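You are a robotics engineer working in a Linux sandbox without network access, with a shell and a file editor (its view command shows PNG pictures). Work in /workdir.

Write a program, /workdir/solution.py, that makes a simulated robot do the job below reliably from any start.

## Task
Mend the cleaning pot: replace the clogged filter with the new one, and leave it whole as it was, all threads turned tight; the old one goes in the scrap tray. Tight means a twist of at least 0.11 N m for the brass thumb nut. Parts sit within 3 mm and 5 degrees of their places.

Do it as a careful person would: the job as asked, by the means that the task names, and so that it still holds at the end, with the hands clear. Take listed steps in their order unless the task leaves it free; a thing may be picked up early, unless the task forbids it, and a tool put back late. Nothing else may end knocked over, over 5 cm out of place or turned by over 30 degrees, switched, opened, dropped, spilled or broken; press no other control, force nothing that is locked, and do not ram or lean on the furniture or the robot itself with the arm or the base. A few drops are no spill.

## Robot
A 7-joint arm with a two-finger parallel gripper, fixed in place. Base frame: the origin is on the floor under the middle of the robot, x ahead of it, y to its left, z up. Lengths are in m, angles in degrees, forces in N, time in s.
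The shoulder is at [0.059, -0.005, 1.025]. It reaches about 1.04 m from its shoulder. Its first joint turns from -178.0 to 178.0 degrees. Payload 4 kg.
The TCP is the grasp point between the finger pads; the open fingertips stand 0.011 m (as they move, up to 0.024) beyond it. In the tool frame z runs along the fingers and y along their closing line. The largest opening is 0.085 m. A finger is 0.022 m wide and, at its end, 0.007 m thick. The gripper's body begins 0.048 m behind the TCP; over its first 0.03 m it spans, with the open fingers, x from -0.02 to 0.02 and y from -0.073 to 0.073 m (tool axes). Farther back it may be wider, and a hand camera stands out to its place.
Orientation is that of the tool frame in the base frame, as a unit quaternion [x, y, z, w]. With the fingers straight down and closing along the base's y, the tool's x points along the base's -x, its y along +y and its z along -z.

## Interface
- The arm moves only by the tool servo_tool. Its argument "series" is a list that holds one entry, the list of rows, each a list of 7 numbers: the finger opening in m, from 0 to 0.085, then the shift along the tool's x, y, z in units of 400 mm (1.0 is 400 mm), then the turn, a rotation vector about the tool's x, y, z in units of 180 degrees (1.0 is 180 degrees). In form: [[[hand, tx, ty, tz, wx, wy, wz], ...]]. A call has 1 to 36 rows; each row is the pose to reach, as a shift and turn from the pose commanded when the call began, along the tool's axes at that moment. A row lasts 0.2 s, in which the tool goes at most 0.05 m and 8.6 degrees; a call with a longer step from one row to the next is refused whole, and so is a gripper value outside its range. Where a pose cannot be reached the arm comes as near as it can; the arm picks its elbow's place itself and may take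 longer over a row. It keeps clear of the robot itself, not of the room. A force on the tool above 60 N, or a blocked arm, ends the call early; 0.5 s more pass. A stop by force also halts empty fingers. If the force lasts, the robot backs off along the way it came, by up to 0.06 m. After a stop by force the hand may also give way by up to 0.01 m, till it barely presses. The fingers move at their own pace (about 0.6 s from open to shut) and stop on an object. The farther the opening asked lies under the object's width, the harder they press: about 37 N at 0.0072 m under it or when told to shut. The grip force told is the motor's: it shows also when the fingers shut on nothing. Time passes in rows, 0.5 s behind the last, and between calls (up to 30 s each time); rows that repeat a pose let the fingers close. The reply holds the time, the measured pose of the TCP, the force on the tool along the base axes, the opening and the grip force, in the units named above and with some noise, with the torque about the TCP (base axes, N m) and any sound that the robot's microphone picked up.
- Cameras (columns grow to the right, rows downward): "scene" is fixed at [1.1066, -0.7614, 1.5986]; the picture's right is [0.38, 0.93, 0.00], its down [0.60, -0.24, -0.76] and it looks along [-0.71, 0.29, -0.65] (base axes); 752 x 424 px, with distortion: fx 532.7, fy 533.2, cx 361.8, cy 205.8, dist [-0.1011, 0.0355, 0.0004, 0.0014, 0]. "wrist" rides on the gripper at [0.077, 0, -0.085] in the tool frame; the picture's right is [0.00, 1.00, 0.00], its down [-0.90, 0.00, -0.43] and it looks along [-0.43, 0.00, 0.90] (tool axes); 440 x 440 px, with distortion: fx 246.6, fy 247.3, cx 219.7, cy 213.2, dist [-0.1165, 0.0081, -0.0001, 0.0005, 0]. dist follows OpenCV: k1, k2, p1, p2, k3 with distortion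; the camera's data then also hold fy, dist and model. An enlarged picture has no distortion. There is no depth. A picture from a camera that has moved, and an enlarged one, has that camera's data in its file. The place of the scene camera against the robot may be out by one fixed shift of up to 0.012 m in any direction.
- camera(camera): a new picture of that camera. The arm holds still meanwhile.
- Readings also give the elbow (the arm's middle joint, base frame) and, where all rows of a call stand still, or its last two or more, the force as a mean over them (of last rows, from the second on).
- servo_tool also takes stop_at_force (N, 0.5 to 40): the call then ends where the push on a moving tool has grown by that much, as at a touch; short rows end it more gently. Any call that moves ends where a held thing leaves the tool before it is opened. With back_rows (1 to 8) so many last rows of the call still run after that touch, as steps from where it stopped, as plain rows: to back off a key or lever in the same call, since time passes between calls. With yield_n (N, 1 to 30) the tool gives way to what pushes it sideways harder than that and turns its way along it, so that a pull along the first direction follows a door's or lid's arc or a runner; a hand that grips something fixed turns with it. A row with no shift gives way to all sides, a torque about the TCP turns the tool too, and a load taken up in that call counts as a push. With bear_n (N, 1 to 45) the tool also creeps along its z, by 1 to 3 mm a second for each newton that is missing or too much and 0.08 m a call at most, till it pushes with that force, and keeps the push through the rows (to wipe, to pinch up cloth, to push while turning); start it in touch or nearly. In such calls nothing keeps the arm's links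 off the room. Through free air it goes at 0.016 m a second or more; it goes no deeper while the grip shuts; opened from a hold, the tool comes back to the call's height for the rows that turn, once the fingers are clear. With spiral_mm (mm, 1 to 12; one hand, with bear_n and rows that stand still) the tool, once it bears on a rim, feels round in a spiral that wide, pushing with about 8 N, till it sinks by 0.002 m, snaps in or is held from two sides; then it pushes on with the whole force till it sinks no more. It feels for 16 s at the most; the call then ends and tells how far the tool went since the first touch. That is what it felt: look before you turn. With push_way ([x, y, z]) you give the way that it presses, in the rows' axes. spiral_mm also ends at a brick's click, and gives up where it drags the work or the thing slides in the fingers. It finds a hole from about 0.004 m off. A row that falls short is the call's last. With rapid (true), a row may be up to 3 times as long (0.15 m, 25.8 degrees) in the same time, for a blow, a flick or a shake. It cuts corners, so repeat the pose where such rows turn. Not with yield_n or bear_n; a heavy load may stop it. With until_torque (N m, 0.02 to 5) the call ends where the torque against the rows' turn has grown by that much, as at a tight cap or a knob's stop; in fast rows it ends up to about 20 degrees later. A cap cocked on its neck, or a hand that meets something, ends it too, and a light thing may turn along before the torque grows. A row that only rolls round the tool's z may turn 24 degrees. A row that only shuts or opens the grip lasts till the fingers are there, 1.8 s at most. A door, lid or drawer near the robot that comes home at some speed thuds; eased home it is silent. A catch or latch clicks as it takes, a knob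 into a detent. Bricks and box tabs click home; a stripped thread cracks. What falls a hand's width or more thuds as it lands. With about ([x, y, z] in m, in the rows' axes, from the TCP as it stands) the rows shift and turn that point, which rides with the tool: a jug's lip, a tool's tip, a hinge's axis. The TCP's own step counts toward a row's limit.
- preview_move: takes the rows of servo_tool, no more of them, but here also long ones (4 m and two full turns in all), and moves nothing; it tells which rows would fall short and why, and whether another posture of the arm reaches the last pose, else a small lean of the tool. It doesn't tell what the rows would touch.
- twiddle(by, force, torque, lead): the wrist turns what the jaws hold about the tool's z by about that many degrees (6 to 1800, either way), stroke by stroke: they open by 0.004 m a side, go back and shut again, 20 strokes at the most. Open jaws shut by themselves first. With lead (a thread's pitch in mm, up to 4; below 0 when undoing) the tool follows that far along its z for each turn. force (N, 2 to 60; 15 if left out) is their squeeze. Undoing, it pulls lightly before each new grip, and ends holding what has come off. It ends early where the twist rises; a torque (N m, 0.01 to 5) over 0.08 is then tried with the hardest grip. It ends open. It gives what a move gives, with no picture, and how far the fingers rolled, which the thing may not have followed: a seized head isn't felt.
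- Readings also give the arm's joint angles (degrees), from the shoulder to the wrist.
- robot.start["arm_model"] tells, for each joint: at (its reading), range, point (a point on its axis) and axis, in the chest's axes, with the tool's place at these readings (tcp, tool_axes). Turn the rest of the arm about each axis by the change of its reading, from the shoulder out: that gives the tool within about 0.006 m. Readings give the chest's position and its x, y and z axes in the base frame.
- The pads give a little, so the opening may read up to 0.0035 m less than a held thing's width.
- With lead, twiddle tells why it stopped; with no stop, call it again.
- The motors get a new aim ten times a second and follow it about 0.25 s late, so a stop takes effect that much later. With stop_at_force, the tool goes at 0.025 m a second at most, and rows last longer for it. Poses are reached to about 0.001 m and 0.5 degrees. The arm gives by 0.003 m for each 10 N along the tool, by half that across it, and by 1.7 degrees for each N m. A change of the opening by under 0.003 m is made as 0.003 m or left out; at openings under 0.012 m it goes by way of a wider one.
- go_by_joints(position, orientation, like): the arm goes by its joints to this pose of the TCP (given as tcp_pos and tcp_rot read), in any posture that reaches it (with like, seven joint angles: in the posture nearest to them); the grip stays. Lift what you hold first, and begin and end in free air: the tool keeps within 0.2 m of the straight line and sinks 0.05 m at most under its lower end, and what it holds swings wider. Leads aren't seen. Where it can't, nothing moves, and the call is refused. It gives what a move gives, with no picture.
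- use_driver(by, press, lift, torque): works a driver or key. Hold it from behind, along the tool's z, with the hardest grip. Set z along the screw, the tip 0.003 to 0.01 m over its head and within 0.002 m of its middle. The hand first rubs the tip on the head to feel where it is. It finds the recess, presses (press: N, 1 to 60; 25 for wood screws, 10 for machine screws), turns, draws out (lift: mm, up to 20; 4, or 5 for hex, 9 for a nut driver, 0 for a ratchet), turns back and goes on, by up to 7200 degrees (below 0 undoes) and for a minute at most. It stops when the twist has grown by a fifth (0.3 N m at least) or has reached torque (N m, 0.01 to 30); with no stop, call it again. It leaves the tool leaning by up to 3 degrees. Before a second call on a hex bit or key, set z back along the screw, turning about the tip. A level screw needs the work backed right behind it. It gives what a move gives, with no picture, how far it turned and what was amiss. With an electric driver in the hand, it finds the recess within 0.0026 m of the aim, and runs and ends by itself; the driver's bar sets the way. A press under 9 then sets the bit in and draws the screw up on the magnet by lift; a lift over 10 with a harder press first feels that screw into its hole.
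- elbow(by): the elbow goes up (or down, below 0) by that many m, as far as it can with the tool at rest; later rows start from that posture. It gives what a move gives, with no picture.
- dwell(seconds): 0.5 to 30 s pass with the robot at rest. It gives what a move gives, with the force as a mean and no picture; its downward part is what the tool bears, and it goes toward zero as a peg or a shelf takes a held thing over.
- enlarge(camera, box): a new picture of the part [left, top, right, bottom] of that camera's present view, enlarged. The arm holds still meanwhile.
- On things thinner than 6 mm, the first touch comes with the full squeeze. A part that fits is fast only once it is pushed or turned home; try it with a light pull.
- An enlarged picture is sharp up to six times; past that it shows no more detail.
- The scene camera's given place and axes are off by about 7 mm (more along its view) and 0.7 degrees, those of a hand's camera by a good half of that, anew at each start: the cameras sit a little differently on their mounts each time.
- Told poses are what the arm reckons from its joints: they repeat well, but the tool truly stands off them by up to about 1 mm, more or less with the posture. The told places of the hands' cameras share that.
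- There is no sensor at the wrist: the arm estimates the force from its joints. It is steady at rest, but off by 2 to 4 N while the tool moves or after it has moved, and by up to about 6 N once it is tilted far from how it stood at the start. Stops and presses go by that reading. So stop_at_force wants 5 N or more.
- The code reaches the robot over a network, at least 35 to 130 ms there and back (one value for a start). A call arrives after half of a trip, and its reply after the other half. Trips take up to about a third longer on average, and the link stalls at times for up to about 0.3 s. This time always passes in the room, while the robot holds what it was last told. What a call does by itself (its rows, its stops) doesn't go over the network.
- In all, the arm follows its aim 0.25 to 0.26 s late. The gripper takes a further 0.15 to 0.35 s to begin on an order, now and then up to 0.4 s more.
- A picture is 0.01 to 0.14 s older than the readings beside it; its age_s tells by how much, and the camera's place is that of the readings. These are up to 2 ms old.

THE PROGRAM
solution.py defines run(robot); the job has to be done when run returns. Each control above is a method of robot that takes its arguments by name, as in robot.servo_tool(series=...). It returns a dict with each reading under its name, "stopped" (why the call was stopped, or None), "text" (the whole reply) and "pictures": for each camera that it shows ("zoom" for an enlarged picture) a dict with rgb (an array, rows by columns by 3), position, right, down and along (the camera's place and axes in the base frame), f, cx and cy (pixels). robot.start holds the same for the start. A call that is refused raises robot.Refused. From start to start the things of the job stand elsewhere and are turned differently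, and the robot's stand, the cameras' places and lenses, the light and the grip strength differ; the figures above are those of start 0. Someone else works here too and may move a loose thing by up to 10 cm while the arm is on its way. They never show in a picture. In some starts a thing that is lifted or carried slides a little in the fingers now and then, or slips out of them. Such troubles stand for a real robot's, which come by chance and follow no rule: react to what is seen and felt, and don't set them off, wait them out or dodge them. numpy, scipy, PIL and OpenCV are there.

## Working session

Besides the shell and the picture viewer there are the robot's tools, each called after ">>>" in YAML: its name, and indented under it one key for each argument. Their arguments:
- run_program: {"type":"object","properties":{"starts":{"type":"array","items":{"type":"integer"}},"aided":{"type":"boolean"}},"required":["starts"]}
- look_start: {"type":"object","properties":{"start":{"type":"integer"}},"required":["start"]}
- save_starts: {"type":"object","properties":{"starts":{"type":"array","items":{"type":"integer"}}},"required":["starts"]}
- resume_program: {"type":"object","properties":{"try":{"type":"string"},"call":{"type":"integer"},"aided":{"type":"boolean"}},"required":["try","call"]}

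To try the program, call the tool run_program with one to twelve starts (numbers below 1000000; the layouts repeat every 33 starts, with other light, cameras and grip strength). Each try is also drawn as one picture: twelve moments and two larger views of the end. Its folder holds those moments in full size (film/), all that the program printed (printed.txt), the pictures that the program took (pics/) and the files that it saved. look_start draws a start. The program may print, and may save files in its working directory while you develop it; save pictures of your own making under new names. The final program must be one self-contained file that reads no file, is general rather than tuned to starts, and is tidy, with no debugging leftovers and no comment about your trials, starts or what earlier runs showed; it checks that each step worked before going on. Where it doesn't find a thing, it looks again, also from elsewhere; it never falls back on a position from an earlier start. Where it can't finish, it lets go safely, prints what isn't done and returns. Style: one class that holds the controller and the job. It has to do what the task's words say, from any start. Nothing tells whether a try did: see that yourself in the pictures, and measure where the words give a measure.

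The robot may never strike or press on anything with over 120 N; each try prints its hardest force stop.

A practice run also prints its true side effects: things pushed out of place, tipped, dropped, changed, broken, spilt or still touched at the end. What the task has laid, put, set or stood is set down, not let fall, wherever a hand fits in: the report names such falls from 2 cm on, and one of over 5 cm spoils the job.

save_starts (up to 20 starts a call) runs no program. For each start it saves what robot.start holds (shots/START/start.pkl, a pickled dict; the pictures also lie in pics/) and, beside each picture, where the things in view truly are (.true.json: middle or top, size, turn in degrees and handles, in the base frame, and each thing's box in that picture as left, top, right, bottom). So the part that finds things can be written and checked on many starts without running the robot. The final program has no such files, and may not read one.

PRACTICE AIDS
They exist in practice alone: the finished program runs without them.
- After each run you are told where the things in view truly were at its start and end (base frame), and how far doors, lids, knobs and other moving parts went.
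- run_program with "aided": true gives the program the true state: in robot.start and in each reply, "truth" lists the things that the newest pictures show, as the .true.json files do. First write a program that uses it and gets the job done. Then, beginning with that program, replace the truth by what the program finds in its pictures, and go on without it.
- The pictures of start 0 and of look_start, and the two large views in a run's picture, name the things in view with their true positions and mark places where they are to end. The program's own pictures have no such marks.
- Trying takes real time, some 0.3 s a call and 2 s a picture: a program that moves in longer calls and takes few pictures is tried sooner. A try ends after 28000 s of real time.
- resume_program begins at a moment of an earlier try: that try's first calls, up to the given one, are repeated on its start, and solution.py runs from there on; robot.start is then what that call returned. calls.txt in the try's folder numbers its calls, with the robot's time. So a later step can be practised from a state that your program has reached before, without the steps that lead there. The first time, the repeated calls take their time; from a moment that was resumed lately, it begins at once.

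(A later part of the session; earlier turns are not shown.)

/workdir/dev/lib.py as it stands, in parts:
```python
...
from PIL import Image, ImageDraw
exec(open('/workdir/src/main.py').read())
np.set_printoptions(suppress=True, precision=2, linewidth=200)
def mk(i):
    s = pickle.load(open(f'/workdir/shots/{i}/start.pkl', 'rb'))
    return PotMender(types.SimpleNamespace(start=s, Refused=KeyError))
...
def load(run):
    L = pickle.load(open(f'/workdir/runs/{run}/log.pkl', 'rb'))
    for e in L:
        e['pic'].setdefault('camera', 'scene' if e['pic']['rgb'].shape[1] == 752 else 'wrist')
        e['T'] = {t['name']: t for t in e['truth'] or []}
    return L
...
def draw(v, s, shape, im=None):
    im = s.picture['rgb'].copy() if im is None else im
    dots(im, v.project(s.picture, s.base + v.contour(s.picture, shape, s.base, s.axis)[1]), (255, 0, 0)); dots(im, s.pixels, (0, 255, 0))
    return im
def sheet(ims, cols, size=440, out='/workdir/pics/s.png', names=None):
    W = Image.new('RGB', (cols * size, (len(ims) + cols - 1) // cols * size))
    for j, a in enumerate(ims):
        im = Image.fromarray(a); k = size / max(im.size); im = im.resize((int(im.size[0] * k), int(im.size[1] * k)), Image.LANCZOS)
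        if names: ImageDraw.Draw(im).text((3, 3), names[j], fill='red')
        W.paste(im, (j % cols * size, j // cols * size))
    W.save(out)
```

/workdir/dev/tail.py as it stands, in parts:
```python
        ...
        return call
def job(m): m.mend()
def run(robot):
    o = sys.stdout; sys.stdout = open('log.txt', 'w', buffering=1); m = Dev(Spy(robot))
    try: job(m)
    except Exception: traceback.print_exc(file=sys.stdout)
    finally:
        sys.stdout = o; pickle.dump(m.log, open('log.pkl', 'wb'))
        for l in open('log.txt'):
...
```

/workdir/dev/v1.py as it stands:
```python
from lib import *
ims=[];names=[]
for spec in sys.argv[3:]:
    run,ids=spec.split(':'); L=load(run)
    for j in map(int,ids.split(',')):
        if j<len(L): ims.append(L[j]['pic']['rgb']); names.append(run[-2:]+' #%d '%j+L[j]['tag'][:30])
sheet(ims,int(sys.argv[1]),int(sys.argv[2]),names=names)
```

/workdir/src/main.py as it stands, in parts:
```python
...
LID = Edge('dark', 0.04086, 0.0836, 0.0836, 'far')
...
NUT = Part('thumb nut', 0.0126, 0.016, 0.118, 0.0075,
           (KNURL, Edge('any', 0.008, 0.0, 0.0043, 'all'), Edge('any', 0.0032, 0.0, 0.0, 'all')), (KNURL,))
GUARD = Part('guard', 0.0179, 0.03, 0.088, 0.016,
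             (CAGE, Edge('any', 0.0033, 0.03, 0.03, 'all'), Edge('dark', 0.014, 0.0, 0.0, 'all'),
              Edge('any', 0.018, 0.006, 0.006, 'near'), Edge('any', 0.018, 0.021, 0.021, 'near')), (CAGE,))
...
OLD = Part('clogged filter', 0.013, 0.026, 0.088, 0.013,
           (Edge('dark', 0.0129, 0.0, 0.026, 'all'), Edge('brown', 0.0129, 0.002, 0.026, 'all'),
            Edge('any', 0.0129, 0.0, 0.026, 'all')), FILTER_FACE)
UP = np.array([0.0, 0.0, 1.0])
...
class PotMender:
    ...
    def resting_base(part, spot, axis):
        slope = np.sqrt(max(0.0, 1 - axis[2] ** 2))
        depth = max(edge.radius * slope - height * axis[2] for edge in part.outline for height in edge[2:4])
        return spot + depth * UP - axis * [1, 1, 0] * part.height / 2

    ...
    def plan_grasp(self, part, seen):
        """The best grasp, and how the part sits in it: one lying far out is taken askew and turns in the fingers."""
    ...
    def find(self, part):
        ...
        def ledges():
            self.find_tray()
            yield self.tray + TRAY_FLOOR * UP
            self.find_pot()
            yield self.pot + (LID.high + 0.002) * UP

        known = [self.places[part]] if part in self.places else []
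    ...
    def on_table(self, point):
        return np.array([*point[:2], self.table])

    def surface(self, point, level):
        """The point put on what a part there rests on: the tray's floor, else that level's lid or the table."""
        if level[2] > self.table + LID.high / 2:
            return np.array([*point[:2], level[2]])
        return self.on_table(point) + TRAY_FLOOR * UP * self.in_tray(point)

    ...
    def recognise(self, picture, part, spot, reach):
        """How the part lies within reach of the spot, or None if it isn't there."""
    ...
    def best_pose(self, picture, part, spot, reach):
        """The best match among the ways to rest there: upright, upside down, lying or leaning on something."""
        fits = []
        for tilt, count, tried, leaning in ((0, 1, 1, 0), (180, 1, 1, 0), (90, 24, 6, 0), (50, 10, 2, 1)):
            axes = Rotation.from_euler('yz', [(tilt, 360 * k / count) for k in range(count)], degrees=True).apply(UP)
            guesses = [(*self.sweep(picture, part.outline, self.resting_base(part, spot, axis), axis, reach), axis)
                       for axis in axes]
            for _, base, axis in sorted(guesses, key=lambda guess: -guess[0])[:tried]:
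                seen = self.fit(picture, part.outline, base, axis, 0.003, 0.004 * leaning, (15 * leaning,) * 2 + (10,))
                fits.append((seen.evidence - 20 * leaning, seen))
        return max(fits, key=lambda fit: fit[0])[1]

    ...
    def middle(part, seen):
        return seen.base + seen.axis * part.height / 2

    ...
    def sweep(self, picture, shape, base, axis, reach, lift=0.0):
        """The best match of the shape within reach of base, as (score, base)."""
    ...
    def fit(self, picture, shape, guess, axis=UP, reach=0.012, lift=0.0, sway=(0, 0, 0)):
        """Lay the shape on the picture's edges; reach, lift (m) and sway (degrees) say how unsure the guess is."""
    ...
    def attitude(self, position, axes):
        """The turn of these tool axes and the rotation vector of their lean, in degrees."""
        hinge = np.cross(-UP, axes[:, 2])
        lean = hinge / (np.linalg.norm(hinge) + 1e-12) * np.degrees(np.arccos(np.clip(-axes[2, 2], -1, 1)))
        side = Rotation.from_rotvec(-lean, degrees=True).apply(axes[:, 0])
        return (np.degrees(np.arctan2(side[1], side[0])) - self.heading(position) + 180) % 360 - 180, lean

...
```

```bash
cd /workdir && for s in 16 22; do sed -n '/X drop/,$p' runs/026_start$s/log.txt | grep -E "on_stud|ledges|825\.|82[4-6]\.[0-9] *\]" | head -8 | cut -c1-200; done; sed -n '/460.4 X drop/,/X result/p' runs/026_start15/log.txt | cut -c1-200;  sed -n '/203.7 X drop/,/X result/p' runs/026_start6/log.txt | grep -v recognise | cut -c1-200 | head -50
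```

```text
 253.6   fit 30 track_pot<on_stud<find<take d [0.02 0.25 0.  ] q 0.64
 253.6   fit 30 track_pot<on_stud<find<take d [-1.31  2.11  0.  ] q 0.28
 253.6   fit 30 on_stud<find<take<take_upright d [-0.22 -0.09  4.26] q 0.19
 284.9   fit 45 confirm<search<find_pot<ledges d [-0.1  -0.11  0.04] q 0.68
 287.0   recognise 46 guard [ 195.98 -497.73  825.7 ] None ('TRUE', [0.191, -0.488, 0.86], -176.0, 38)
 290.3   fit 47 track_pot<on_stud<find<take d [-0.33  0.2   0.  ] q 0.65
 290.3   fit 47 track_pot<on_stud<find<take d [-7.06 11.2   0.  ] q 0.31
 290.3   fit 47 on_stud<find<take<take_upright d [-0.11 -0.04  4.65] q 0.16
 238.3   fit 28 track_pot<on_stud<find<take d [-0.05 -0.41  0.  ] q 0.64
 238.3   fit 28 track_pot<on_stud<find<take d [-3.67  4.65  0.  ] q 0.18
 238.3   fit 28 on_stud<find<take<take_upright d [-0.33 -0.13 -7.6 ] q 0.10
 269.0   fit 43 confirm<search<find_pot<ledges d [ 0.41 -0.07  0.31] q 0.68
 271.6   recognise 44 guard [ 291.76 -631.36  825.1 ] None ('TRUE', [0.284, -0.634, 0.86], -145.0, 30)
 274.7   fit 45 track_pot<on_stud<find<take d [-0.47  0.23  0.  ] q 0.70
 274.7   fit 45 track_pot<on_stud<find<take d [-3.72  3.85  0.  ] q 0.25
 274.7   fit 45 on_stud<find<take<take_upright d [-0.21 -0.09 -8.91] q 0.13
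 460.4 X drop guard off 0.000 h 0.011 ('TRUE', [0.391, -0.499, 0.855], -163.0, 7) pot [ 390.31 -500.32  739.5 ]
 460.4 STEP recover real 710
 461.6   fit 62 track_pot<on_stud<find<take d [-0.4   0.08  0.  ] q 0.60
 461.6   fit 62 track_pot<on_stud<find<take d [-0.58  0.43  0.  ] q 0.48
 461.6   fit 62 on_stud<find<take<take_upright d [ 0.2  -0.03  9.88] q 0.81
 461.6   plan [ 390.11 -500.28  875.38] turn 0 lean [0. 0.] room 4.8
 467.5   fit 63 shift_of<grasp<take<take_upright d [0.1 0.5 0. ] q 0.39
Setback (recover): the guard is no longer where it was
 468.7   fit 64 track_pot<on_stud<fit_on d [0.36 0.26 0.  ] q 0.54
 468.7   fit 64 track_pot<on_stud<fit_on d [-0.13  0.68  0.  ] q 0.39
 468.7   fit 64 on_stud<fit_on d [ 0.18 -0.13  9.31] q 0.69
 469.9   fit 65 track_pot<on_stud<fit_on d [ 0.04 -0.    0.  ] q 0.54
 469.9   fit 65 track_pot<on_stud<fit_on d [-0.41  0.45  0.  ] q 0.39
 469.9   fit 65 on_stud<fit_on d [ 0.17 -0.06  9.36] q 0.73
 471.2   fit 66 track_pot<on_stud<find<take d [-0.01  0.02  0.  ] q 0.54
 471.2   fit 66 track_pot<on_stud<find<take d [-0.5   0.57  0.  ] q 0.41
 471.2   fit 66 on_stud<find<take<fit_on d [ 0.18 -0.06  9.35] q 0.71
 471.2   plan [ 390.48 -500.02  874.85] turn 0 lean [0. 0.] room 4.8
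 477.4   fit 67 shift_of<grasp<take<fit_on d [-0.48  0.02  0.  ] q 0.41
 477.4   settle grasp<take<fit_on [-0.3   0.2   0.25] 0.0s
 478.9   held guard [-0.33  0.19 34.95] [-0.  0. -1.] 0.0361 j567 [26.5, 70.4, -16.4]
Setback (recover): the guard is not on its seat
 484.0   fit 68 track_pot<hover_with_part<thread_on<fit_on d [-0.15 -0.08  0.  ] q 0.93
 484.0   fit 68 track_pot<hover_with_part<thread_on<fit_on d [-0.15 -0.09  0.  ] q 0.33
 484.0   fit 68 check_hold<hover_with_part<thread_on<fit_on d [-0.91  0.07 -0.36] q 0.75
 484.0   fit 68 check_hold<hover_with_part<thread_on<fit_on d [-0.79 -0.13  0.  ] q 0.75
 484.0   held guard [-0.65  0.93 34.95] [-0.  0. -1.] 0.0361 j567 [24.8, 71.8, -17.0]
 487.6   settle thread_on<fit_on [-0.08 -0.03  0.05] 0.7s
 489.1   stop move<thread_on<fit_on [0.3916, -0.5003, 0.8747] [-1.1, -0.8, 0.7] stopped in row 4: the force on the tool  []
 496.6   stop thread_on<fit_on [0.3913, -0.5017, 0.8637] [1.1, 1.1, 2.8] stopped in row 5: it sank and bears again, or is held from two sides; the commanded pose is now the measured one ['the tool wen
 497.6   fit 69 check_hold<thread_on<fit_on d [ 0.2  -0.11 -0.03] q 0.81
 497.6   fit 69 check_hold<thread_on<fit_on d [ 0.22 -0.13  0.  ] q 0.82
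 497.6   held guard [-0.42  0.81 34.95] [-0.  0. -1.] 0.0357 j567 [26.0, 71.7, -15.2]
 501.7   fit 70 track_pot<on_stud<fit_on d [-0.06  0.01  0.  ] q 0.69
 501.7   fit 70 track_pot<on_stud<fit_on d [-0.03  0.31  0.  ] q 0.92
 501.7   fit 70 on_stud<fit_on d [-0.    0.15 -3.2 ] q 1.00
 501.7 X result True 48s ('TRUE', [0.391, -0.499, 0.843], -161.0, 0)
 203.7 X drop thumb nut off 0.000 h 0.023 ('TRUE', [0.275, -0.55, 0.872], -114.0, 0) pot [ 275.54 -550.6   740.3 ]
 203.7 STEP recover real 318
 204.9   fit 22 track_pot<on_stud<find<take d [ 0.48 -0.23  0.  ] q 0.72
 204.9   fit 22 track_pot<on_stud<find<take d [ 0.41 -0.45  0.  ] q 0.74
 204.9   fit 22 on_stud<find<take<take_upright d [-0.21  0.16  2.98] q 1.00
 206.1   fit 23 track_pot<on_stud<centre_on_nut<centre_on_nut d [0.08 0.26 0.  ] q 0.72
 206.1   fit 23 track_pot<on_stud<centre_on_nut<centre_on_nut d [-0.01  0.01  0.  ] q 0.75
 206.1   fit 23 on_stud<centre_on_nut<centre_on_nut<quick_unscrew d [-0.2   0.16  3.03] q 1.00
 215.9   fit 24 track_pot<on_stud<centre_on_nut<centre_on_nut d [-0.31  0.    0.  ] q 0.62
 215.9   fit 24 track_pot<on_stud<centre_on_nut<centre_on_nut d [-0.2  -0.23  0.  ] q 0.71
 215.9   fit 24 on_stud<centre_on_nut<centre_on_nut<quick_unscrew d [-0.19  0.44  2.83] q 0.97
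 215.9   settle centre_on_nut<centre_on_nut<quick_unscrew<take [-0.04  0.36  0.53] 0.0s
 215.9   gap 5.83 [-2.1, -1.0, -0.5] [('pot', -159.0), ('nut', -114.0)]
 260.3   fit 25 track_pot<on_stud<centre_on_nut<centre_on_nut d [-0.88 -1.93  0.  ] q 0.72
 260.3   fit 25 track_pot<on_stud<centre_on_nut<centre_on_nut d [-1.15 -1.9   0.  ] q 0.90
 260.3   fit 25 on_stud<centre_on_nut<centre_on_nut<quick_unscrew d [ 0.02 -0.   10.29] q 0.03
Setback (recover): the nut is not on the stud
 261.5   fit 26 track_pot<on_stud<find<take d [ 0.26 -0.03  0.  ] q 0.72
 261.5   fit 26 track_pot<on_stud<find<take d [-0.02 -0.    0.  ] q 0.89
 261.5   fit 26 on_stud<find<take<take_upright d [ 0.02 -0.   10.37] q 0.02
 275.9   plan [ 176.68 -462.77  767.1 ] turn -74 lean [-11.3   38.37] room 8.1
 284.6   settle grasp<take<take_upright [ 0.28  0.23 -0.8 ] 0.0s
 286.0   held thumb nut [-1.94  0.23 17.25] [0.64 0.   0.77] 0.0264 j567 [-61.4, 90.6, -16.1]
 298.2   stop move<set_down<park<take_upright [0.4609, -0.4997, 0.7658] [-2.2, -0.7, 1.6] stopped in row 11: the force on the tool []
 306.7   plan [ 442.66 -509.73  771.9 ] turn 89 lean [0. 0.] room 47.3
 317.6   settle grasp<take<take_upright [-0.64  0.17 -0.9 ] 2.3s
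 319.2   held thumb nut [ 8.47 -0.51 19.59] [-1.  0.  0.] 0.0264 j567 [-19.7, 62.1, 99.8]
 329.4   stop move<set_down<park<take_upright [0.4505, -0.54, 0.772] [-0.9, -0.1, 1.8] stopped in row 12: the force on the tool []
 337.5   plan [ 446.42 -546.62  770.75] turn -90 lean [-0.02 20.  ] room 10.4
 347.6   settle grasp<take<take_upright [ 0.12 -0.32 -0.05] 1.7s
 349.4   held thumb nut [-7.99 -0.6  21.65] [ 0.94  0.01 -0.34] 0.026 j567 [-55.2, 81.5, -60.9]
 361.1   stop move<set_down<park<take_upright [0.374, -0.3921, 0.7638] [-0.9, -0.2, 1.9] stopped in row 10: the force on the tool []
 369.7   plan [ 366.29 -399.81  766.8 ] turn 0 lean [0. 0.] room 55.5
 377.4   fit 42 shift_of<grasp<take<take_upright d [0. 0. 0.] q 0.00
Setback (recover): the thumb nut is no longer where it was
 387.2   plan [ 378.12 -349.48  766.8 ] turn 0 lean [0. 0.] room 98.7
 394.9   fit 48 shift_of<grasp<take<take_upright d [-0.35 -0.27  0.  ] q 0.98
 395.7   settle grasp<take<take_upright [ 0.17 -0.35 -0.2 ] 0.8s
 397.1   held thumb nut [ 0.39  0.15 26.7 ] [-0. -0. -1.] 0.026 j567 [-24.2, 38.8, 20.9]
 398.8 X result True 207s ('TRUE', [0.377, -0.348, 0.917], -97.0, 1)
```

```bash
cd /workdir/dev && python v1.py 3 440 026_start16:30,45,46 026_start22:28,43,44
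```

```text
(no output)
```

View /workdir/pics/s.png

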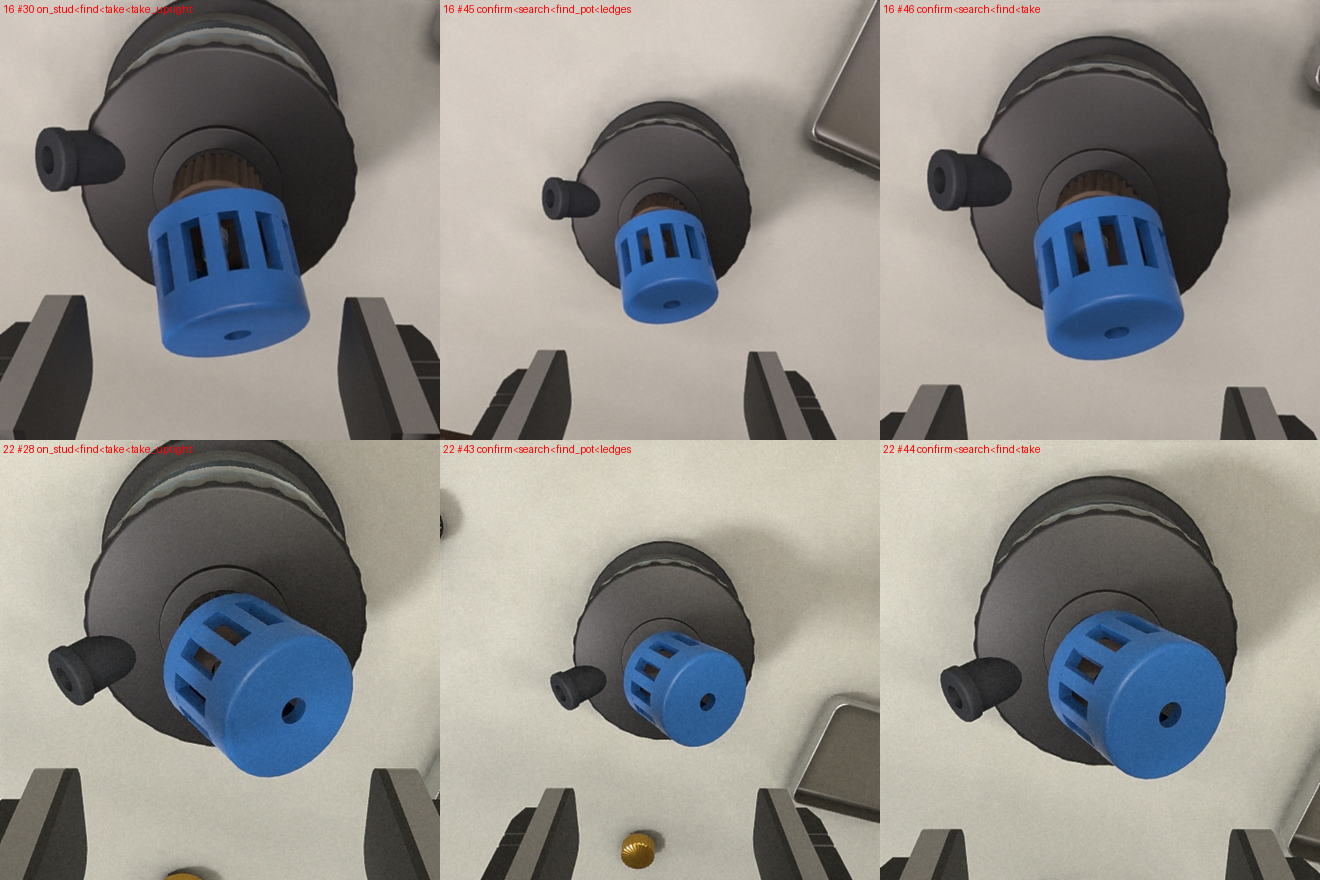

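```bash
cd /workdir/dev && cat > e10.py <<'E'
from lib import *
ims=[];names=[]
for run,j in (('026_start16',46),('026_start22',44),('026_start16',30),('026_start22',28)):
    e=load(run)[j]; v=mk(int(run.split('start')[1])); v.mount=e['mount']; v.table=e['table']; v.pot=e['pot']; v.tray,v.tray_turn=e['tray']; v.state=e['r']; v.fitted={OLD}
    T=e['T']['blue filter guard']
    for level in (0.092,0.098,0.104,0.114):
        s=v.recognise(dict(e['pic']),GUARD,v.pot+level*UP,0.038)
        if s is None: print(run,j,level,None); ims.append(e['pic']['rgb']); names.append('none'); continue
        print(run,j,level,'err',(v.middle(GUARD,s)-T['centre'])*1000,'tilt %.0f/%d'%(np.degrees(np.arccos(s.axis[2])),T['tilt']),'q %.2f'%s.quality)
        ims.append(draw(v,s,GUARD.outline)); names.append(str(level))
        v.places[GUARD]=v.surface(v.middle(GUARD,s),v.pot+level*UP)
        p,a,_=v.plan_grasp(GUARD,s); print('   plan',(p-v.pot)*1000,v.attitude(p,a),'axis in tool',s.axis@a)
sheet(ims,4,330,names=names)
E
python e10.py
```

```text
026_start16 46 0.092 None
026_start16 46 0.098 None
026_start16 46 0.104 None
026_start16 46 0.114 None
026_start22 44 0.092 None
026_start22 44 0.098 None
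026_start22 44 0.104 None
026_start22 44 0.114 None
026_start16 30 0.092 None
026_start16 30 0.098 None
026_start16 30 0.104 None
026_start16 30 0.114 None
026_start22 28 0.092 None
026_start22 28 0.098 None
026_start22 28 0.104 None
026_start22 28 0.114 None
```

View /workdir/pics/s.png

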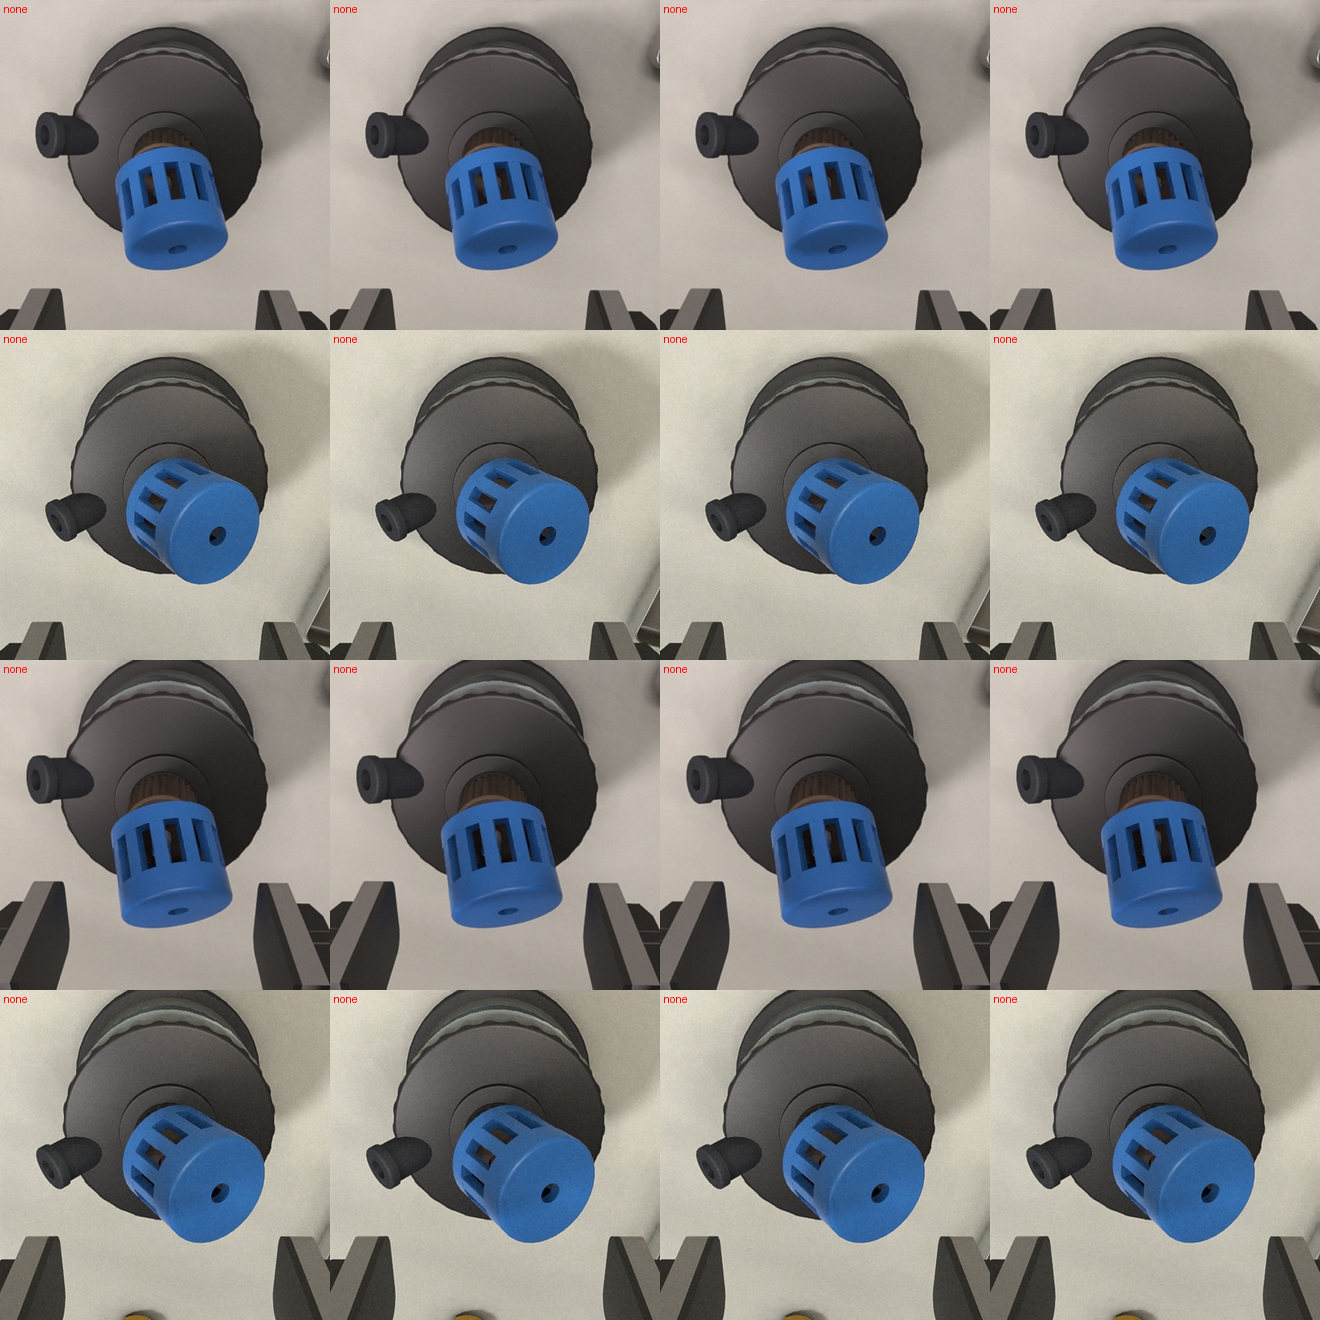

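```bash
cd /workdir/dev && cat > e11.py <<'E'
from lib import *
for run,j in (('026_start16',46),('026_start22',44)):
    e=load(run)[j]; v=mk(int(run.split('start')[1])); v.mount=e['mount']; v.table=e['table']; v.pot=e['pot']; v.tray,v.tray_turn=e['tray']; v.state=e['r']; v.fitted={OLD}
    T=e['T']['blue filter guard']; part=GUARD; picture=dict(e['pic'])
    for level in (0.092,0.098,0.104):
      spot=v.pot+level*UP
      for tilt,count,tried in ((25,12,2),(30,16,3),(50,10,2),(50,16,3)):
        axes = Rotation.from_euler('yz', [(tilt, 360 * k / count) for k in range(count)], degrees=True).apply(UP)
        guesses = [(*v.sweep(picture, part.outline, v.resting_base(part, spot, axis), axis, 0.038), axis) for axis in axes]
        out=[]
        for _, base, axis in sorted(guesses, key=lambda guess: -guess[0])[:tried]:
            s = v.fit(picture, part.outline, base, axis, 0.003, 0.004, (15,15,10)); q0=s.quality
            s = v.fit(picture, part.outline, s.base, s.axis, 0.003, 0.004, (15,15,10))
            out.append('q %.2f->%.2f t%.0f err%.1f'%(q0,s.quality,np.degrees(np.arccos(s.axis[2])),np.linalg.norm(v.middle(GUARD,s)-T['centre'])*1000))
        print(run,level,tilt,count,out)
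E
python e11.py
```

```text
026_start16 0.092 25 12 ['q 0.41->0.42 t28 err5.0', 'q 0.34->0.38 t28 err2.1']
026_start16 0.092 30 16 ['q 0.43->0.82 t39 err2.2', 'q 0.63->0.81 t39 err2.4', 'q 0.30->0.39 t32 err23.6']
026_start16 0.092 50 10 ['q 0.33->0.35 t52 err2.4', 'q 0.28->0.25 t54 err7.1']
026_start16 0.092 50 16 ['q 0.37->0.72 t39 err1.0', 'q 0.33->0.36 t51 err1.9', 'q 0.29->0.30 t49 err3.0']
026_start16 0.098 25 12 ['q 0.82->0.80 t40 err2.4', 'q 0.30->0.36 t18 err4.2']
026_start16 0.098 30 16 ['q 0.84->0.80 t39 err2.4', 'q 0.83->0.80 t39 err2.5', 'q 0.24->0.28 t34 err4.7']
026_start16 0.098 50 10 ['q 0.37->0.41 t52 err3.1', 'q 0.26->0.28 t51 err0.9']
026_start16 0.098 50 16 ['q 0.32->0.38 t51 err2.5', 'q 0.80->0.80 t39 err2.5', 'q 0.36->0.35 t53 err3.0']
026_start16 0.104 25 12 ['q 0.80->0.80 t40 err2.5', 'q 0.27->0.30 t27 err6.3']
026_start16 0.104 30 16 ['q 0.79->0.80 t39 err2.5', 'q 0.79->0.80 t39 err2.5', 'q 0.36->0.36 t32 err9.9']
026_start16 0.104 50 10 ['q 0.39->0.39 t54 err5.7', 'q 0.80->0.80 t40 err2.5']
026_start16 0.104 50 16 ['q 0.80->0.80 t40 err2.5', 'q 0.35->0.34 t53 err3.2', 'q 0.29->0.28 t51 err1.3']
026_start22 0.092 25 12 ['q 0.59->0.91 t32 err1.3', 'q 0.55->0.53 t30 err8.4']
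026_start22 0.092 30 16 ['q 0.70->0.90 t32 err1.0', 'q 0.90->0.90 t32 err1.0', 'q 0.51->0.56 t30 err8.1']
026_start22 0.092 50 10 ['q 0.49->0.50 t52 err5.5', 'q 0.36->0.43 t41 err10.1']
026_start22 0.092 50 16 ['q 0.49->0.50 t52 err5.5', 'q 0.39->0.50 t35 err3.2', 'q 0.36->0.42 t44 err1.7']
026_start22 0.098 25 12 ['q 0.64->0.90 t32 err1.0', 'q 0.70->0.90 t32 err1.0']
026_start22 0.098 30 16 ['q 0.90->0.90 t32 err1.0', 'q 0.91->0.90 t32 err1.0', 'q 0.51->0.52 t29 err5.9']
026_start22 0.098 50 10 ['q 0.45->0.43 t45 err1.7', 'q 0.40->0.40 t49 err2.8']
026_start22 0.098 50 16 ['q 0.45->0.43 t45 err1.7', 'q 0.36->0.42 t45 err7.1', 'q 0.39->0.58 t34 err2.2']
026_start22 0.104 25 12 ['q 0.90->0.90 t32 err1.0', 'q 0.44->0.42 t21 err9.4']
026_start22 0.104 30 16 ['q 0.90->0.90 t32 err1.0', 'q 0.91->0.90 t32 err1.0', 'q 0.45->0.47 t27 err14.3']
026_start22 0.104 50 10 ['q 0.43->0.45 t45 err1.4', 'q 0.33->0.39 t51 err10.4']
026_start22 0.104 50 16 ['q 0.43->0.45 t45 err1.4', 'q 0.34->0.37 t51 err10.2', 'q 0.26->0.27 t57 err8.3']
```

```bash
cd /workdir && python - <<'E'
s=open('src/main.py').read()
def rep(a,b,n=1):
    global s
    assert s.count(a)==n,(a,s.count(a))
    s=s.replace(a,b)
rep("""        for tilt, count, tried, leaning in ((0, 1, 1, 0), (180, 1, 1, 0), (90, 24, 6, 0), (50, 10, 2, 1)):
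""","""        for tilt, count, tried in ((0, 1, 1), (180, 1, 1), (90, 24, 6), (30, 16, 2), (55, 12, 2)):
            leaning = tilt % 90 > 0
""")
rep("""            yield self.pot + (LID.high + 0.002) * UP
""","""            yield from (self.pot + level * UP for level in (LID.high + 0.002, GUARD.seat + 0.012, NUT.seat))
""")
rep("""the tray's floor, else that level's lid or the table.""","""that level on the pot, else the tray's floor or the table.""")
open('src/main.py','w').write(s)
E
grep -n "def surface" -A2 src/main.py; cd dev; python e10.py; (timeout 3000 python ev.py "(d['pic']['camera']=='wrist' and d['reach']>0.03 and (present(d) or i%3==0))" > ev.txt 2>&1 &) ; grep -n "" ../runs/026_start16/calls.txt | awk '$2>245 && $2<256'; grep -n "" ../runs/026_start22/calls.txt | awk '$2>230 && $2<240'
```

```text
698:    def surface(self, point, level):
699-        """The point put on what a part there rests on: that level on the pot, else the tray's floor or the table."""
700-        if level[2] > self.table + LID.high / 2:
026_start16 46 0.092 err [-1.16  0.14 -1.46] tilt 38/38 q 0.65
   plan [ -7.02  11.44 138.61] (np.float64(14.294262934234268), array([-2.33, -1.3 ,  0.  ])) axis in tool [-0.57  0.   -0.82]
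026_start16 46 0.098 err [-0.33 -1.44  1.66] tilt 39/38 q 0.81
   plan [ -6.55  10.36 141.66] (np.float64(16.077218983334802), array([-3.78, -2.27,  0.  ])) axis in tool [-0.57 -0.   -0.82]
026_start16 46 0.104 err [-0.32 -1.48  1.74] tilt 39/38 q 0.83
   plan [ -6.55  10.32 141.74] (np.float64(16.01053482788211), array([-3.78, -2.26,  0.  ])) axis in tool [-0.57 -0.   -0.82]
026_start16 46 0.114 None
026_start22 44 0.092 err [ 0.3   0.95 -0.65] tilt 32/30 q 0.91
   plan [ -9.04  -2.07 140.1 ] (np.float64(84.15161734405228), array([ 0.58, -2.4 ,  0.  ])) axis in tool [-0.5   0.   -0.87]
026_start22 44 0.098 err [ 0.37  0.85 -0.39] tilt 32/30 q 0.90
   plan [ -8.94  -2.16 140.36] (np.float64(84.12342973264356), array([ 0.56, -2.35,  0.  ])) axis in tool [-0.5  -0.   -0.87]
026_start22 44 0.104 err [ 0.38  0.8  -0.32] tilt 32/30 q 0.91
   plan [ -8.93  -2.21 140.43] (np.float64(83.92343405903034), array([ 0.55, -2.32,  0.  ])) axis in tool [-0.5  -0.   -0.87]
026_start22 44 0.114 err [ 3.49 -4.09  9.74] tilt 34/30 q 0.57
   plan [-14.07 -10.08 153.  ] (np.float64(16.733040934738256), array([ 10.45, -28.31,   0.  ])) axis in tool [-0.17  0.   -0.98]
026_start16 30 0.092 err [-1.09  1.08 -4.57] tilt 31/38 q 0.53
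   plan [ -6.7   11.95 135.61] (np.float64(13.53518394633852), array([-0.96, -0.52,  0.  ])) axis in tool [-0.5   0.   -0.87]
026_start16 30 0.098 err [ 0.03 -1.37  1.38] tilt 39/38 q 0.82
   plan [ -6.18  10.4  141.4 ] (np.float64(16.19223958484855), array([-3.27, -1.98,  0.  ])) axis in tool [-0.57  0.   -0.82]
026_start16 30 0.104 None
026_start16 30 0.114 None
026_start22 28 0.092 err [ 0.38  0.65 -0.35] tilt 32/30 q 0.91
   plan [ -8.58  -2.82 140.4 ] (np.float64(83.0747812416771), array([ 0.52, -2.36,  0.  ])) axis in tool [-0.5   0.   -0.87]
026_start22 28 0.098 err [ 0.46  0.57 -0.08] tilt 32/30 q 0.91
   plan [ -8.49  -2.91 140.67] (np.float64(83.40991662037686), array([ 0.53, -2.32,  0.  ])) axis in tool [-0.5  -0.   -0.87]
026_start22 28 0.104 err [0.49 0.52 0.01] tilt 32/30 q 0.91
   plan [ -8.47  -2.95 140.76] (np.float64(83.4164520033583), array([ 0.53, -2.34,  0.  ])) axis in tool [-0.5   0.   -0.87]
026_start22 28 0.114 err [ 4.16 -6.39 11.47] tilt 33/30 q 0.52
   plan [-12.9  -12.64 152.79] (np.float64(15.370341540967786), array([  9.77, -27.84,   0.  ])) axis in tool [-0.17  0.   -0.98]
149:149 245.1 s servo_tool
150:150 245.8 s servo_tool
151:151 246.6 s servo_tool
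152:152 247.4 s servo_tool
153:153 248.8 s servo_tool
154:154 252.4 s dwell
155:155 252.5 s camera
156:156 253.6 s dwell
157:157 253.7 s enlarge
158:158 254.5 s servo_tool
159:159 255.3 s servo_tool
137:137 230.7 s servo_tool
138:138 231.5 s servo_tool
139:139 232.2 s servo_tool
140:140 233.6 s servo_tool
141:141 237.2 s dwell
142:142 237.2 s camera
143:143 238.3 s dwell
144:144 238.3 s enlarge
145:145 239.2 s servo_tool
```

```bash
cd /workdir && cat > dev/mkres.py <<'E'
# usage: mkres.py run entry "fitted" "places-expr" "job body"
import sys,pickle
run,j,fitted,places,body=sys.argv[1:6]
e=pickle.load(open(f'/workdir/runs/{run}/log.pkl','rb'))[int(j)]
x5=open('/workdir/dev/exp5.py').read(); spy=x5[x5.index('_Spy ='):]
src=open('/workdir/src/main.py').read()+open('/workdir/dev/tail.py').read()+spy+f'''
def job(m):
    m.mount=np.array({e['mount'].tolist()}); m.pot=np.array({e['pot'].tolist()}); m.table={float(e['table'])}
    m.tray=np.array({e['tray'][0].tolist()}); m.tray_turn={float(e['tray'][1])}; m.fitted={fitted}
    m.places={{k: m.on_table(np.array(v)) for k, v in {places}.items()}}
    {body}
'''
open('/workdir/solution.py','w').write(src)
E
python dev/mkres.py 026_start16 30 "{OLD}" "{GUARD: m.pot, NUT: [0.363,-0.441], NEW: [0.378,-0.57]}" "m.persist('recover', lambda: m.fit_on(GUARD))"; sleep 400; cat dev/ev.txt
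```

```text
303 bad 12 time 2.6
433 021_start0 25 new filter wrist WRONG q0.71 e38 err7.1 tilt90/90 dh3 warm 0 light 0 90
487 021_start10 34 thumb nut wrist WRONG q0.73 e45 err4.5 tilt90/90 dh-1 warm 0 light 0 90
488 021_start10 37 thumb nut wrist WRONG q0.85 e95 err6.9 tilt180/180 dh0 warm 0 light 0 180
513 021_start12 42 clogged filter wrist WRONG q0.84 e123 err1.6 tilt0/180 dh0 warm 0 light 0 180
615 021_start26 16 new filter wrist MISS  90
703 021_start26 141 new filter wrist MISS  90
939 021_start27 34 clogged filter wrist MISS  90
984 021_start32 35 new filter wrist MISS  90
1000 021_start32 66 new filter wrist MISS  90
1088 025_start1 36 thumb nut wrist WRONG q0.58 e22 err4.5 tilt90/90 dh3 warm 0 light 0 90
1293 025_start26 67 new filter wrist WRONG q0.54 e15 err34.8 tilt90/0 dh0 warm 0 light 0 0
1302 025_start26 82 new filter wrist WRONG q0.56 e20 err5.8 tilt90/90 dh-1 warm 0 light 0 90
```

>>> resume_program:
  try: "026_start16"
  call: 154
  aided: true

```text
start 16: the program ran to its end; ended at 345 s after 78 calls; force stops 0; side effects: none; picture: runs/027_start16/film.png
truly, at the start (base frame, m): cleaning pot middle [0.2, -0.495, 0.803], turned 172.0 degrees; new filter middle [0.378, -0.57, 0.753], turned -76.0 degrees; blue filter guard middle [0.197, -0.494, 0.843], turned 172.0 degrees; brass thumb nut middle [0.197, -0.494, 0.866], turned 172.0 degrees; scrap tray top [0.069, -0.582, 0.744], turned 175.0 degrees; scrap tray middle [0.069, -0.582, 0.749], turned 175.0 degrees
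truly, at the end (base frame, m): cleaning pot middle [0.2, -0.497, 0.803], turned -177.0 degrees; new filter middle [0.378, -0.57, 0.753], turned -76.0 degrees; blue filter guard middle [0.196, -0.497, 0.843], turned -163.0 degrees; brass thumb nut middle [0.363, -0.441, 0.748], turned 19.0 degrees; clogged filter middle [0.197, -0.497, 0.841], turned -166.0 degrees; scrap tray top [0.069, -0.582, 0.744], turned 175.0 degrees; scrap tray middle [0.069, -0.582, 0.749], turned 175.0 degrees
```

```bash
cd /workdir && grep -v "None (" runs/027_start16/log.txt | cut -c1-220; cat dev/ev.txt; python dev/mkres.py 026_start22 28 "{OLD}" "{GUARD: m.pot, NUT: [0.251,-0.461], NEW: [0.441,-0.637]}" "m.persist('recover', lambda: m.fit_on(GUARD))"
```

```text
 252.4 STEP recover real 0
 253.7   fit 0 track_pot<on_stud<find<take d [0.06 0.35 0.  ] q 0.66
 253.7   fit 0 track_pot<on_stud<find<take d [-1.26  2.14  0.  ] q 0.28
 253.7   fit 0 on_stud<find<take<take_upright d [-0.24 -0.1   5.83] q 0.17
 285.4   fit 15 confirm<search<find_pot<ledges d [-0.13 -0.2  -0.  ] q 0.64
 287.4   recognise 16 guard [ 196.   -497.72  825.7 ] (array([ 193.24, -493.38,  842.06]), array([-0.27,  0.53,  0.8 ]), 'q 0.58') ('TRUE', [0.191, -0.488, 0.86], -176.0, 38)
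 287.4   plan [ 188.49 -484.23  874.31] turn 13 lean [1.47 0.33] room 4.7
 295.5   settle grasp<take<take_upright<fit_on [ 0.09 -0.03  0.41] 0.8s
 297.4   held guard [ 9.73  0.34 32.7 ] [-0.57  0.   -0.82] 0.0364 j567 [40.4, 62.3, -20.1]
 308.8   stop move<set_down<park<take_upright [0.3002, -0.3543, 0.7688] [-0.6, -0.5, 0.1] stopped in row 13: the force on the tool []
 315.9   recognise 19 guard [ 290.   -349.72  740.1 ] (array([ 295.25, -353.12,  740.1 ]), array([0., 0., 1.]), 'q 0.94') ('TRUE', [0.296, -0.352, 0.755], -145.0, 0)
 315.9   plan [ 295.25 -353.12  775.1 ] turn 0 lean [0. 0.] room 44.3
 324.9   fit 20 shift_of<grasp<take<take_upright d [ 0.83 -0.38  0.  ] q 1.00
 326.6   settle grasp<take<take_upright<fit_on [ 0.18  0.3  -0.1 ] 1.7s
 328.4   held guard [-0.06 -0.6  35.1 ] [-0.    0.01 -1.  ] 0.0364 j567 [46.6, 42.7, -41.9]
 334.0   fit 21 track_pot<hover_with_part<thread_on<fit_on d [-0.12  0.41  0.  ] q 0.83
 334.0   fit 21 track_pot<hover_with_part<thread_on<fit_on d [-0.12  0.41  0.  ] q 0.33
 334.0   fit 21 check_hold<hover_with_part<thread_on<fit_on d [-1.19  0.97 -0.68] q 0.82
 334.0   fit 21 check_hold<hover_with_part<thread_on<fit_on d [-1.11  0.6   0.  ] q 0.81
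 334.0   held guard [-0.93  0.3  35.09] [-0.    0.01 -1.  ] 0.0364 j567 [31.2, 66.2, -26.1]
 337.7   settle thread_on<fit_on [-0.05  0.28  0.09] 0.8s
 340.2   stop move<thread_on<fit_on [0.1967, -0.4979, 0.8647] [-1.6, 0.6, 0.7] stopped in row 10: the force on the tool []
 341.3   fit 22 check_hold<thread_on<fit_on d [ 0.18 -1.47  0.13] q 0.98
 341.3   fit 22 check_hold<thread_on<fit_on d [ 0.16 -1.38  0.  ] q 0.98
 341.3   held guard [ 0.44  0.51 35.09] [-0.    0.01 -1.  ] 0.0364 j567 [35.2, 62.9, -27.3]
 345.1   fit 23 track_pot<on_stud<fit_on d [ 0.29 -0.38  0.  ] q 0.72
 345.1   fit 23 track_pot<on_stud<fit_on d [ 0.06 -0.56  0.  ] q 0.89
 345.1   fit 23 on_stud<fit_on d [-0.07 -0.02 -3.05] q 0.99
303 bad 12 time 2.6
433 021_start0 25 new filter wrist WRONG q0.71 e38 err7.1 tilt90/90 dh3 warm 0 light 0 90
487 021_start10 34 thumb nut wrist WRONG q0.73 e45 err4.5 tilt90/90 dh-1 warm 0 light 0 90
488 021_start10 37 thumb nut wrist WRONG q0.85 e95 err6.9 tilt180/180 dh0 warm 0 light 0 180
513 021_start12 42 clogged filter wrist WRONG q0.84 e123 err1.6 tilt0/180 dh0 warm 0 light 0 180
615 021_start26 16 new filter wrist MISS  90
703 021_start26 141 new filter wrist MISS  90
939 021_start27 34 clogged filter wrist MISS  90
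984 021_start32 35 new filter wrist MISS  90
1000 021_start32 66 new filter wrist MISS  90
1088 025_start1 36 thumb nut wrist WRONG q0.58 e22 err4.5 tilt90/90 dh3 warm 0 light 0 90
1293 025_start26 67 new filter wrist WRONG q0.54 e15 err34.8 tilt90/0 dh0 warm 0 light 0 0
1302 025_start26 82 new filter wrist WRONG q0.56 e20 err5.8 tilt90/90 dh-1 warm 0 light 0 90
```

>>> resume_program:
  try: "026_start22"
  call: 141
  aided: true

```text
start 22: the program ran to its end; ended at 304 s after 58 calls; force stops 0; side effects: none; picture: runs/028_start22/film.png
truly, at the start (base frame, m): cleaning pot middle [0.295, -0.63, 0.803], turned -145.0 degrees; new filter middle [0.441, -0.637, 0.753], turned -98.0 degrees; blue filter guard middle [0.292, -0.632, 0.843], turned -145.0 degrees; brass thumb nut middle [0.292, -0.632, 0.866], turned -145.0 degrees; scrap tray top [0.114, -0.591, 0.744], turned -176.0 degrees
truly, at the end (base frame, m): cleaning pot middle [0.295, -0.63, 0.803], turned -144.0 degrees; new filter middle [0.441, -0.637, 0.753], turned -98.0 degrees; blue filter guard middle [0.292, -0.632, 0.843], turned 151.0 degrees; brass thumb nut middle [0.251, -0.461, 0.748], turned -83.0 degrees; scrap tray top [0.114, -0.591, 0.744], turned -176.0 degrees; scrap tray middle [0.114, -0.591, 0.749], turned -176.0 degrees
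```

```bash
cd /workdir/dev && python ev.py "i in (433,487,488,615,703,984,1000,1088,1293,1302)" | cut -c1-100
```

```text
10 bad 10 time 2.2
433 021_start0 25 new filter wrist WRONG q0.71 e38 err7.1 tilt90/90 dh3 warm 0 light 0 90
487 021_start10 34 thumb nut wrist WRONG q0.73 e45 err4.5 tilt90/90 dh-1 warm 0 light 0 90
488 021_start10 37 thumb nut wrist WRONG q0.85 e95 err6.9 tilt180/180 dh0 warm 0 light 0 180
615 021_start26 16 new filter wrist MISS  90
703 021_start26 141 new filter wrist MISS  90
984 021_start32 35 new filter wrist MISS  90
1000 021_start32 66 new filter wrist MISS  90
1088 025_start1 36 thumb nut wrist WRONG q0.58 e22 err4.5 tilt90/90 dh3 warm 0 light 0 90
1293 025_start26 67 new filter wrist WRONG q0.54 e15 err34.8 tilt90/0 dh0 warm 0 light 0 0
1302 025_start26 82 new filter wrist WRONG q0.56 e20 err5.8 tilt90/90 dh-1 warm 0 light 0 90
```

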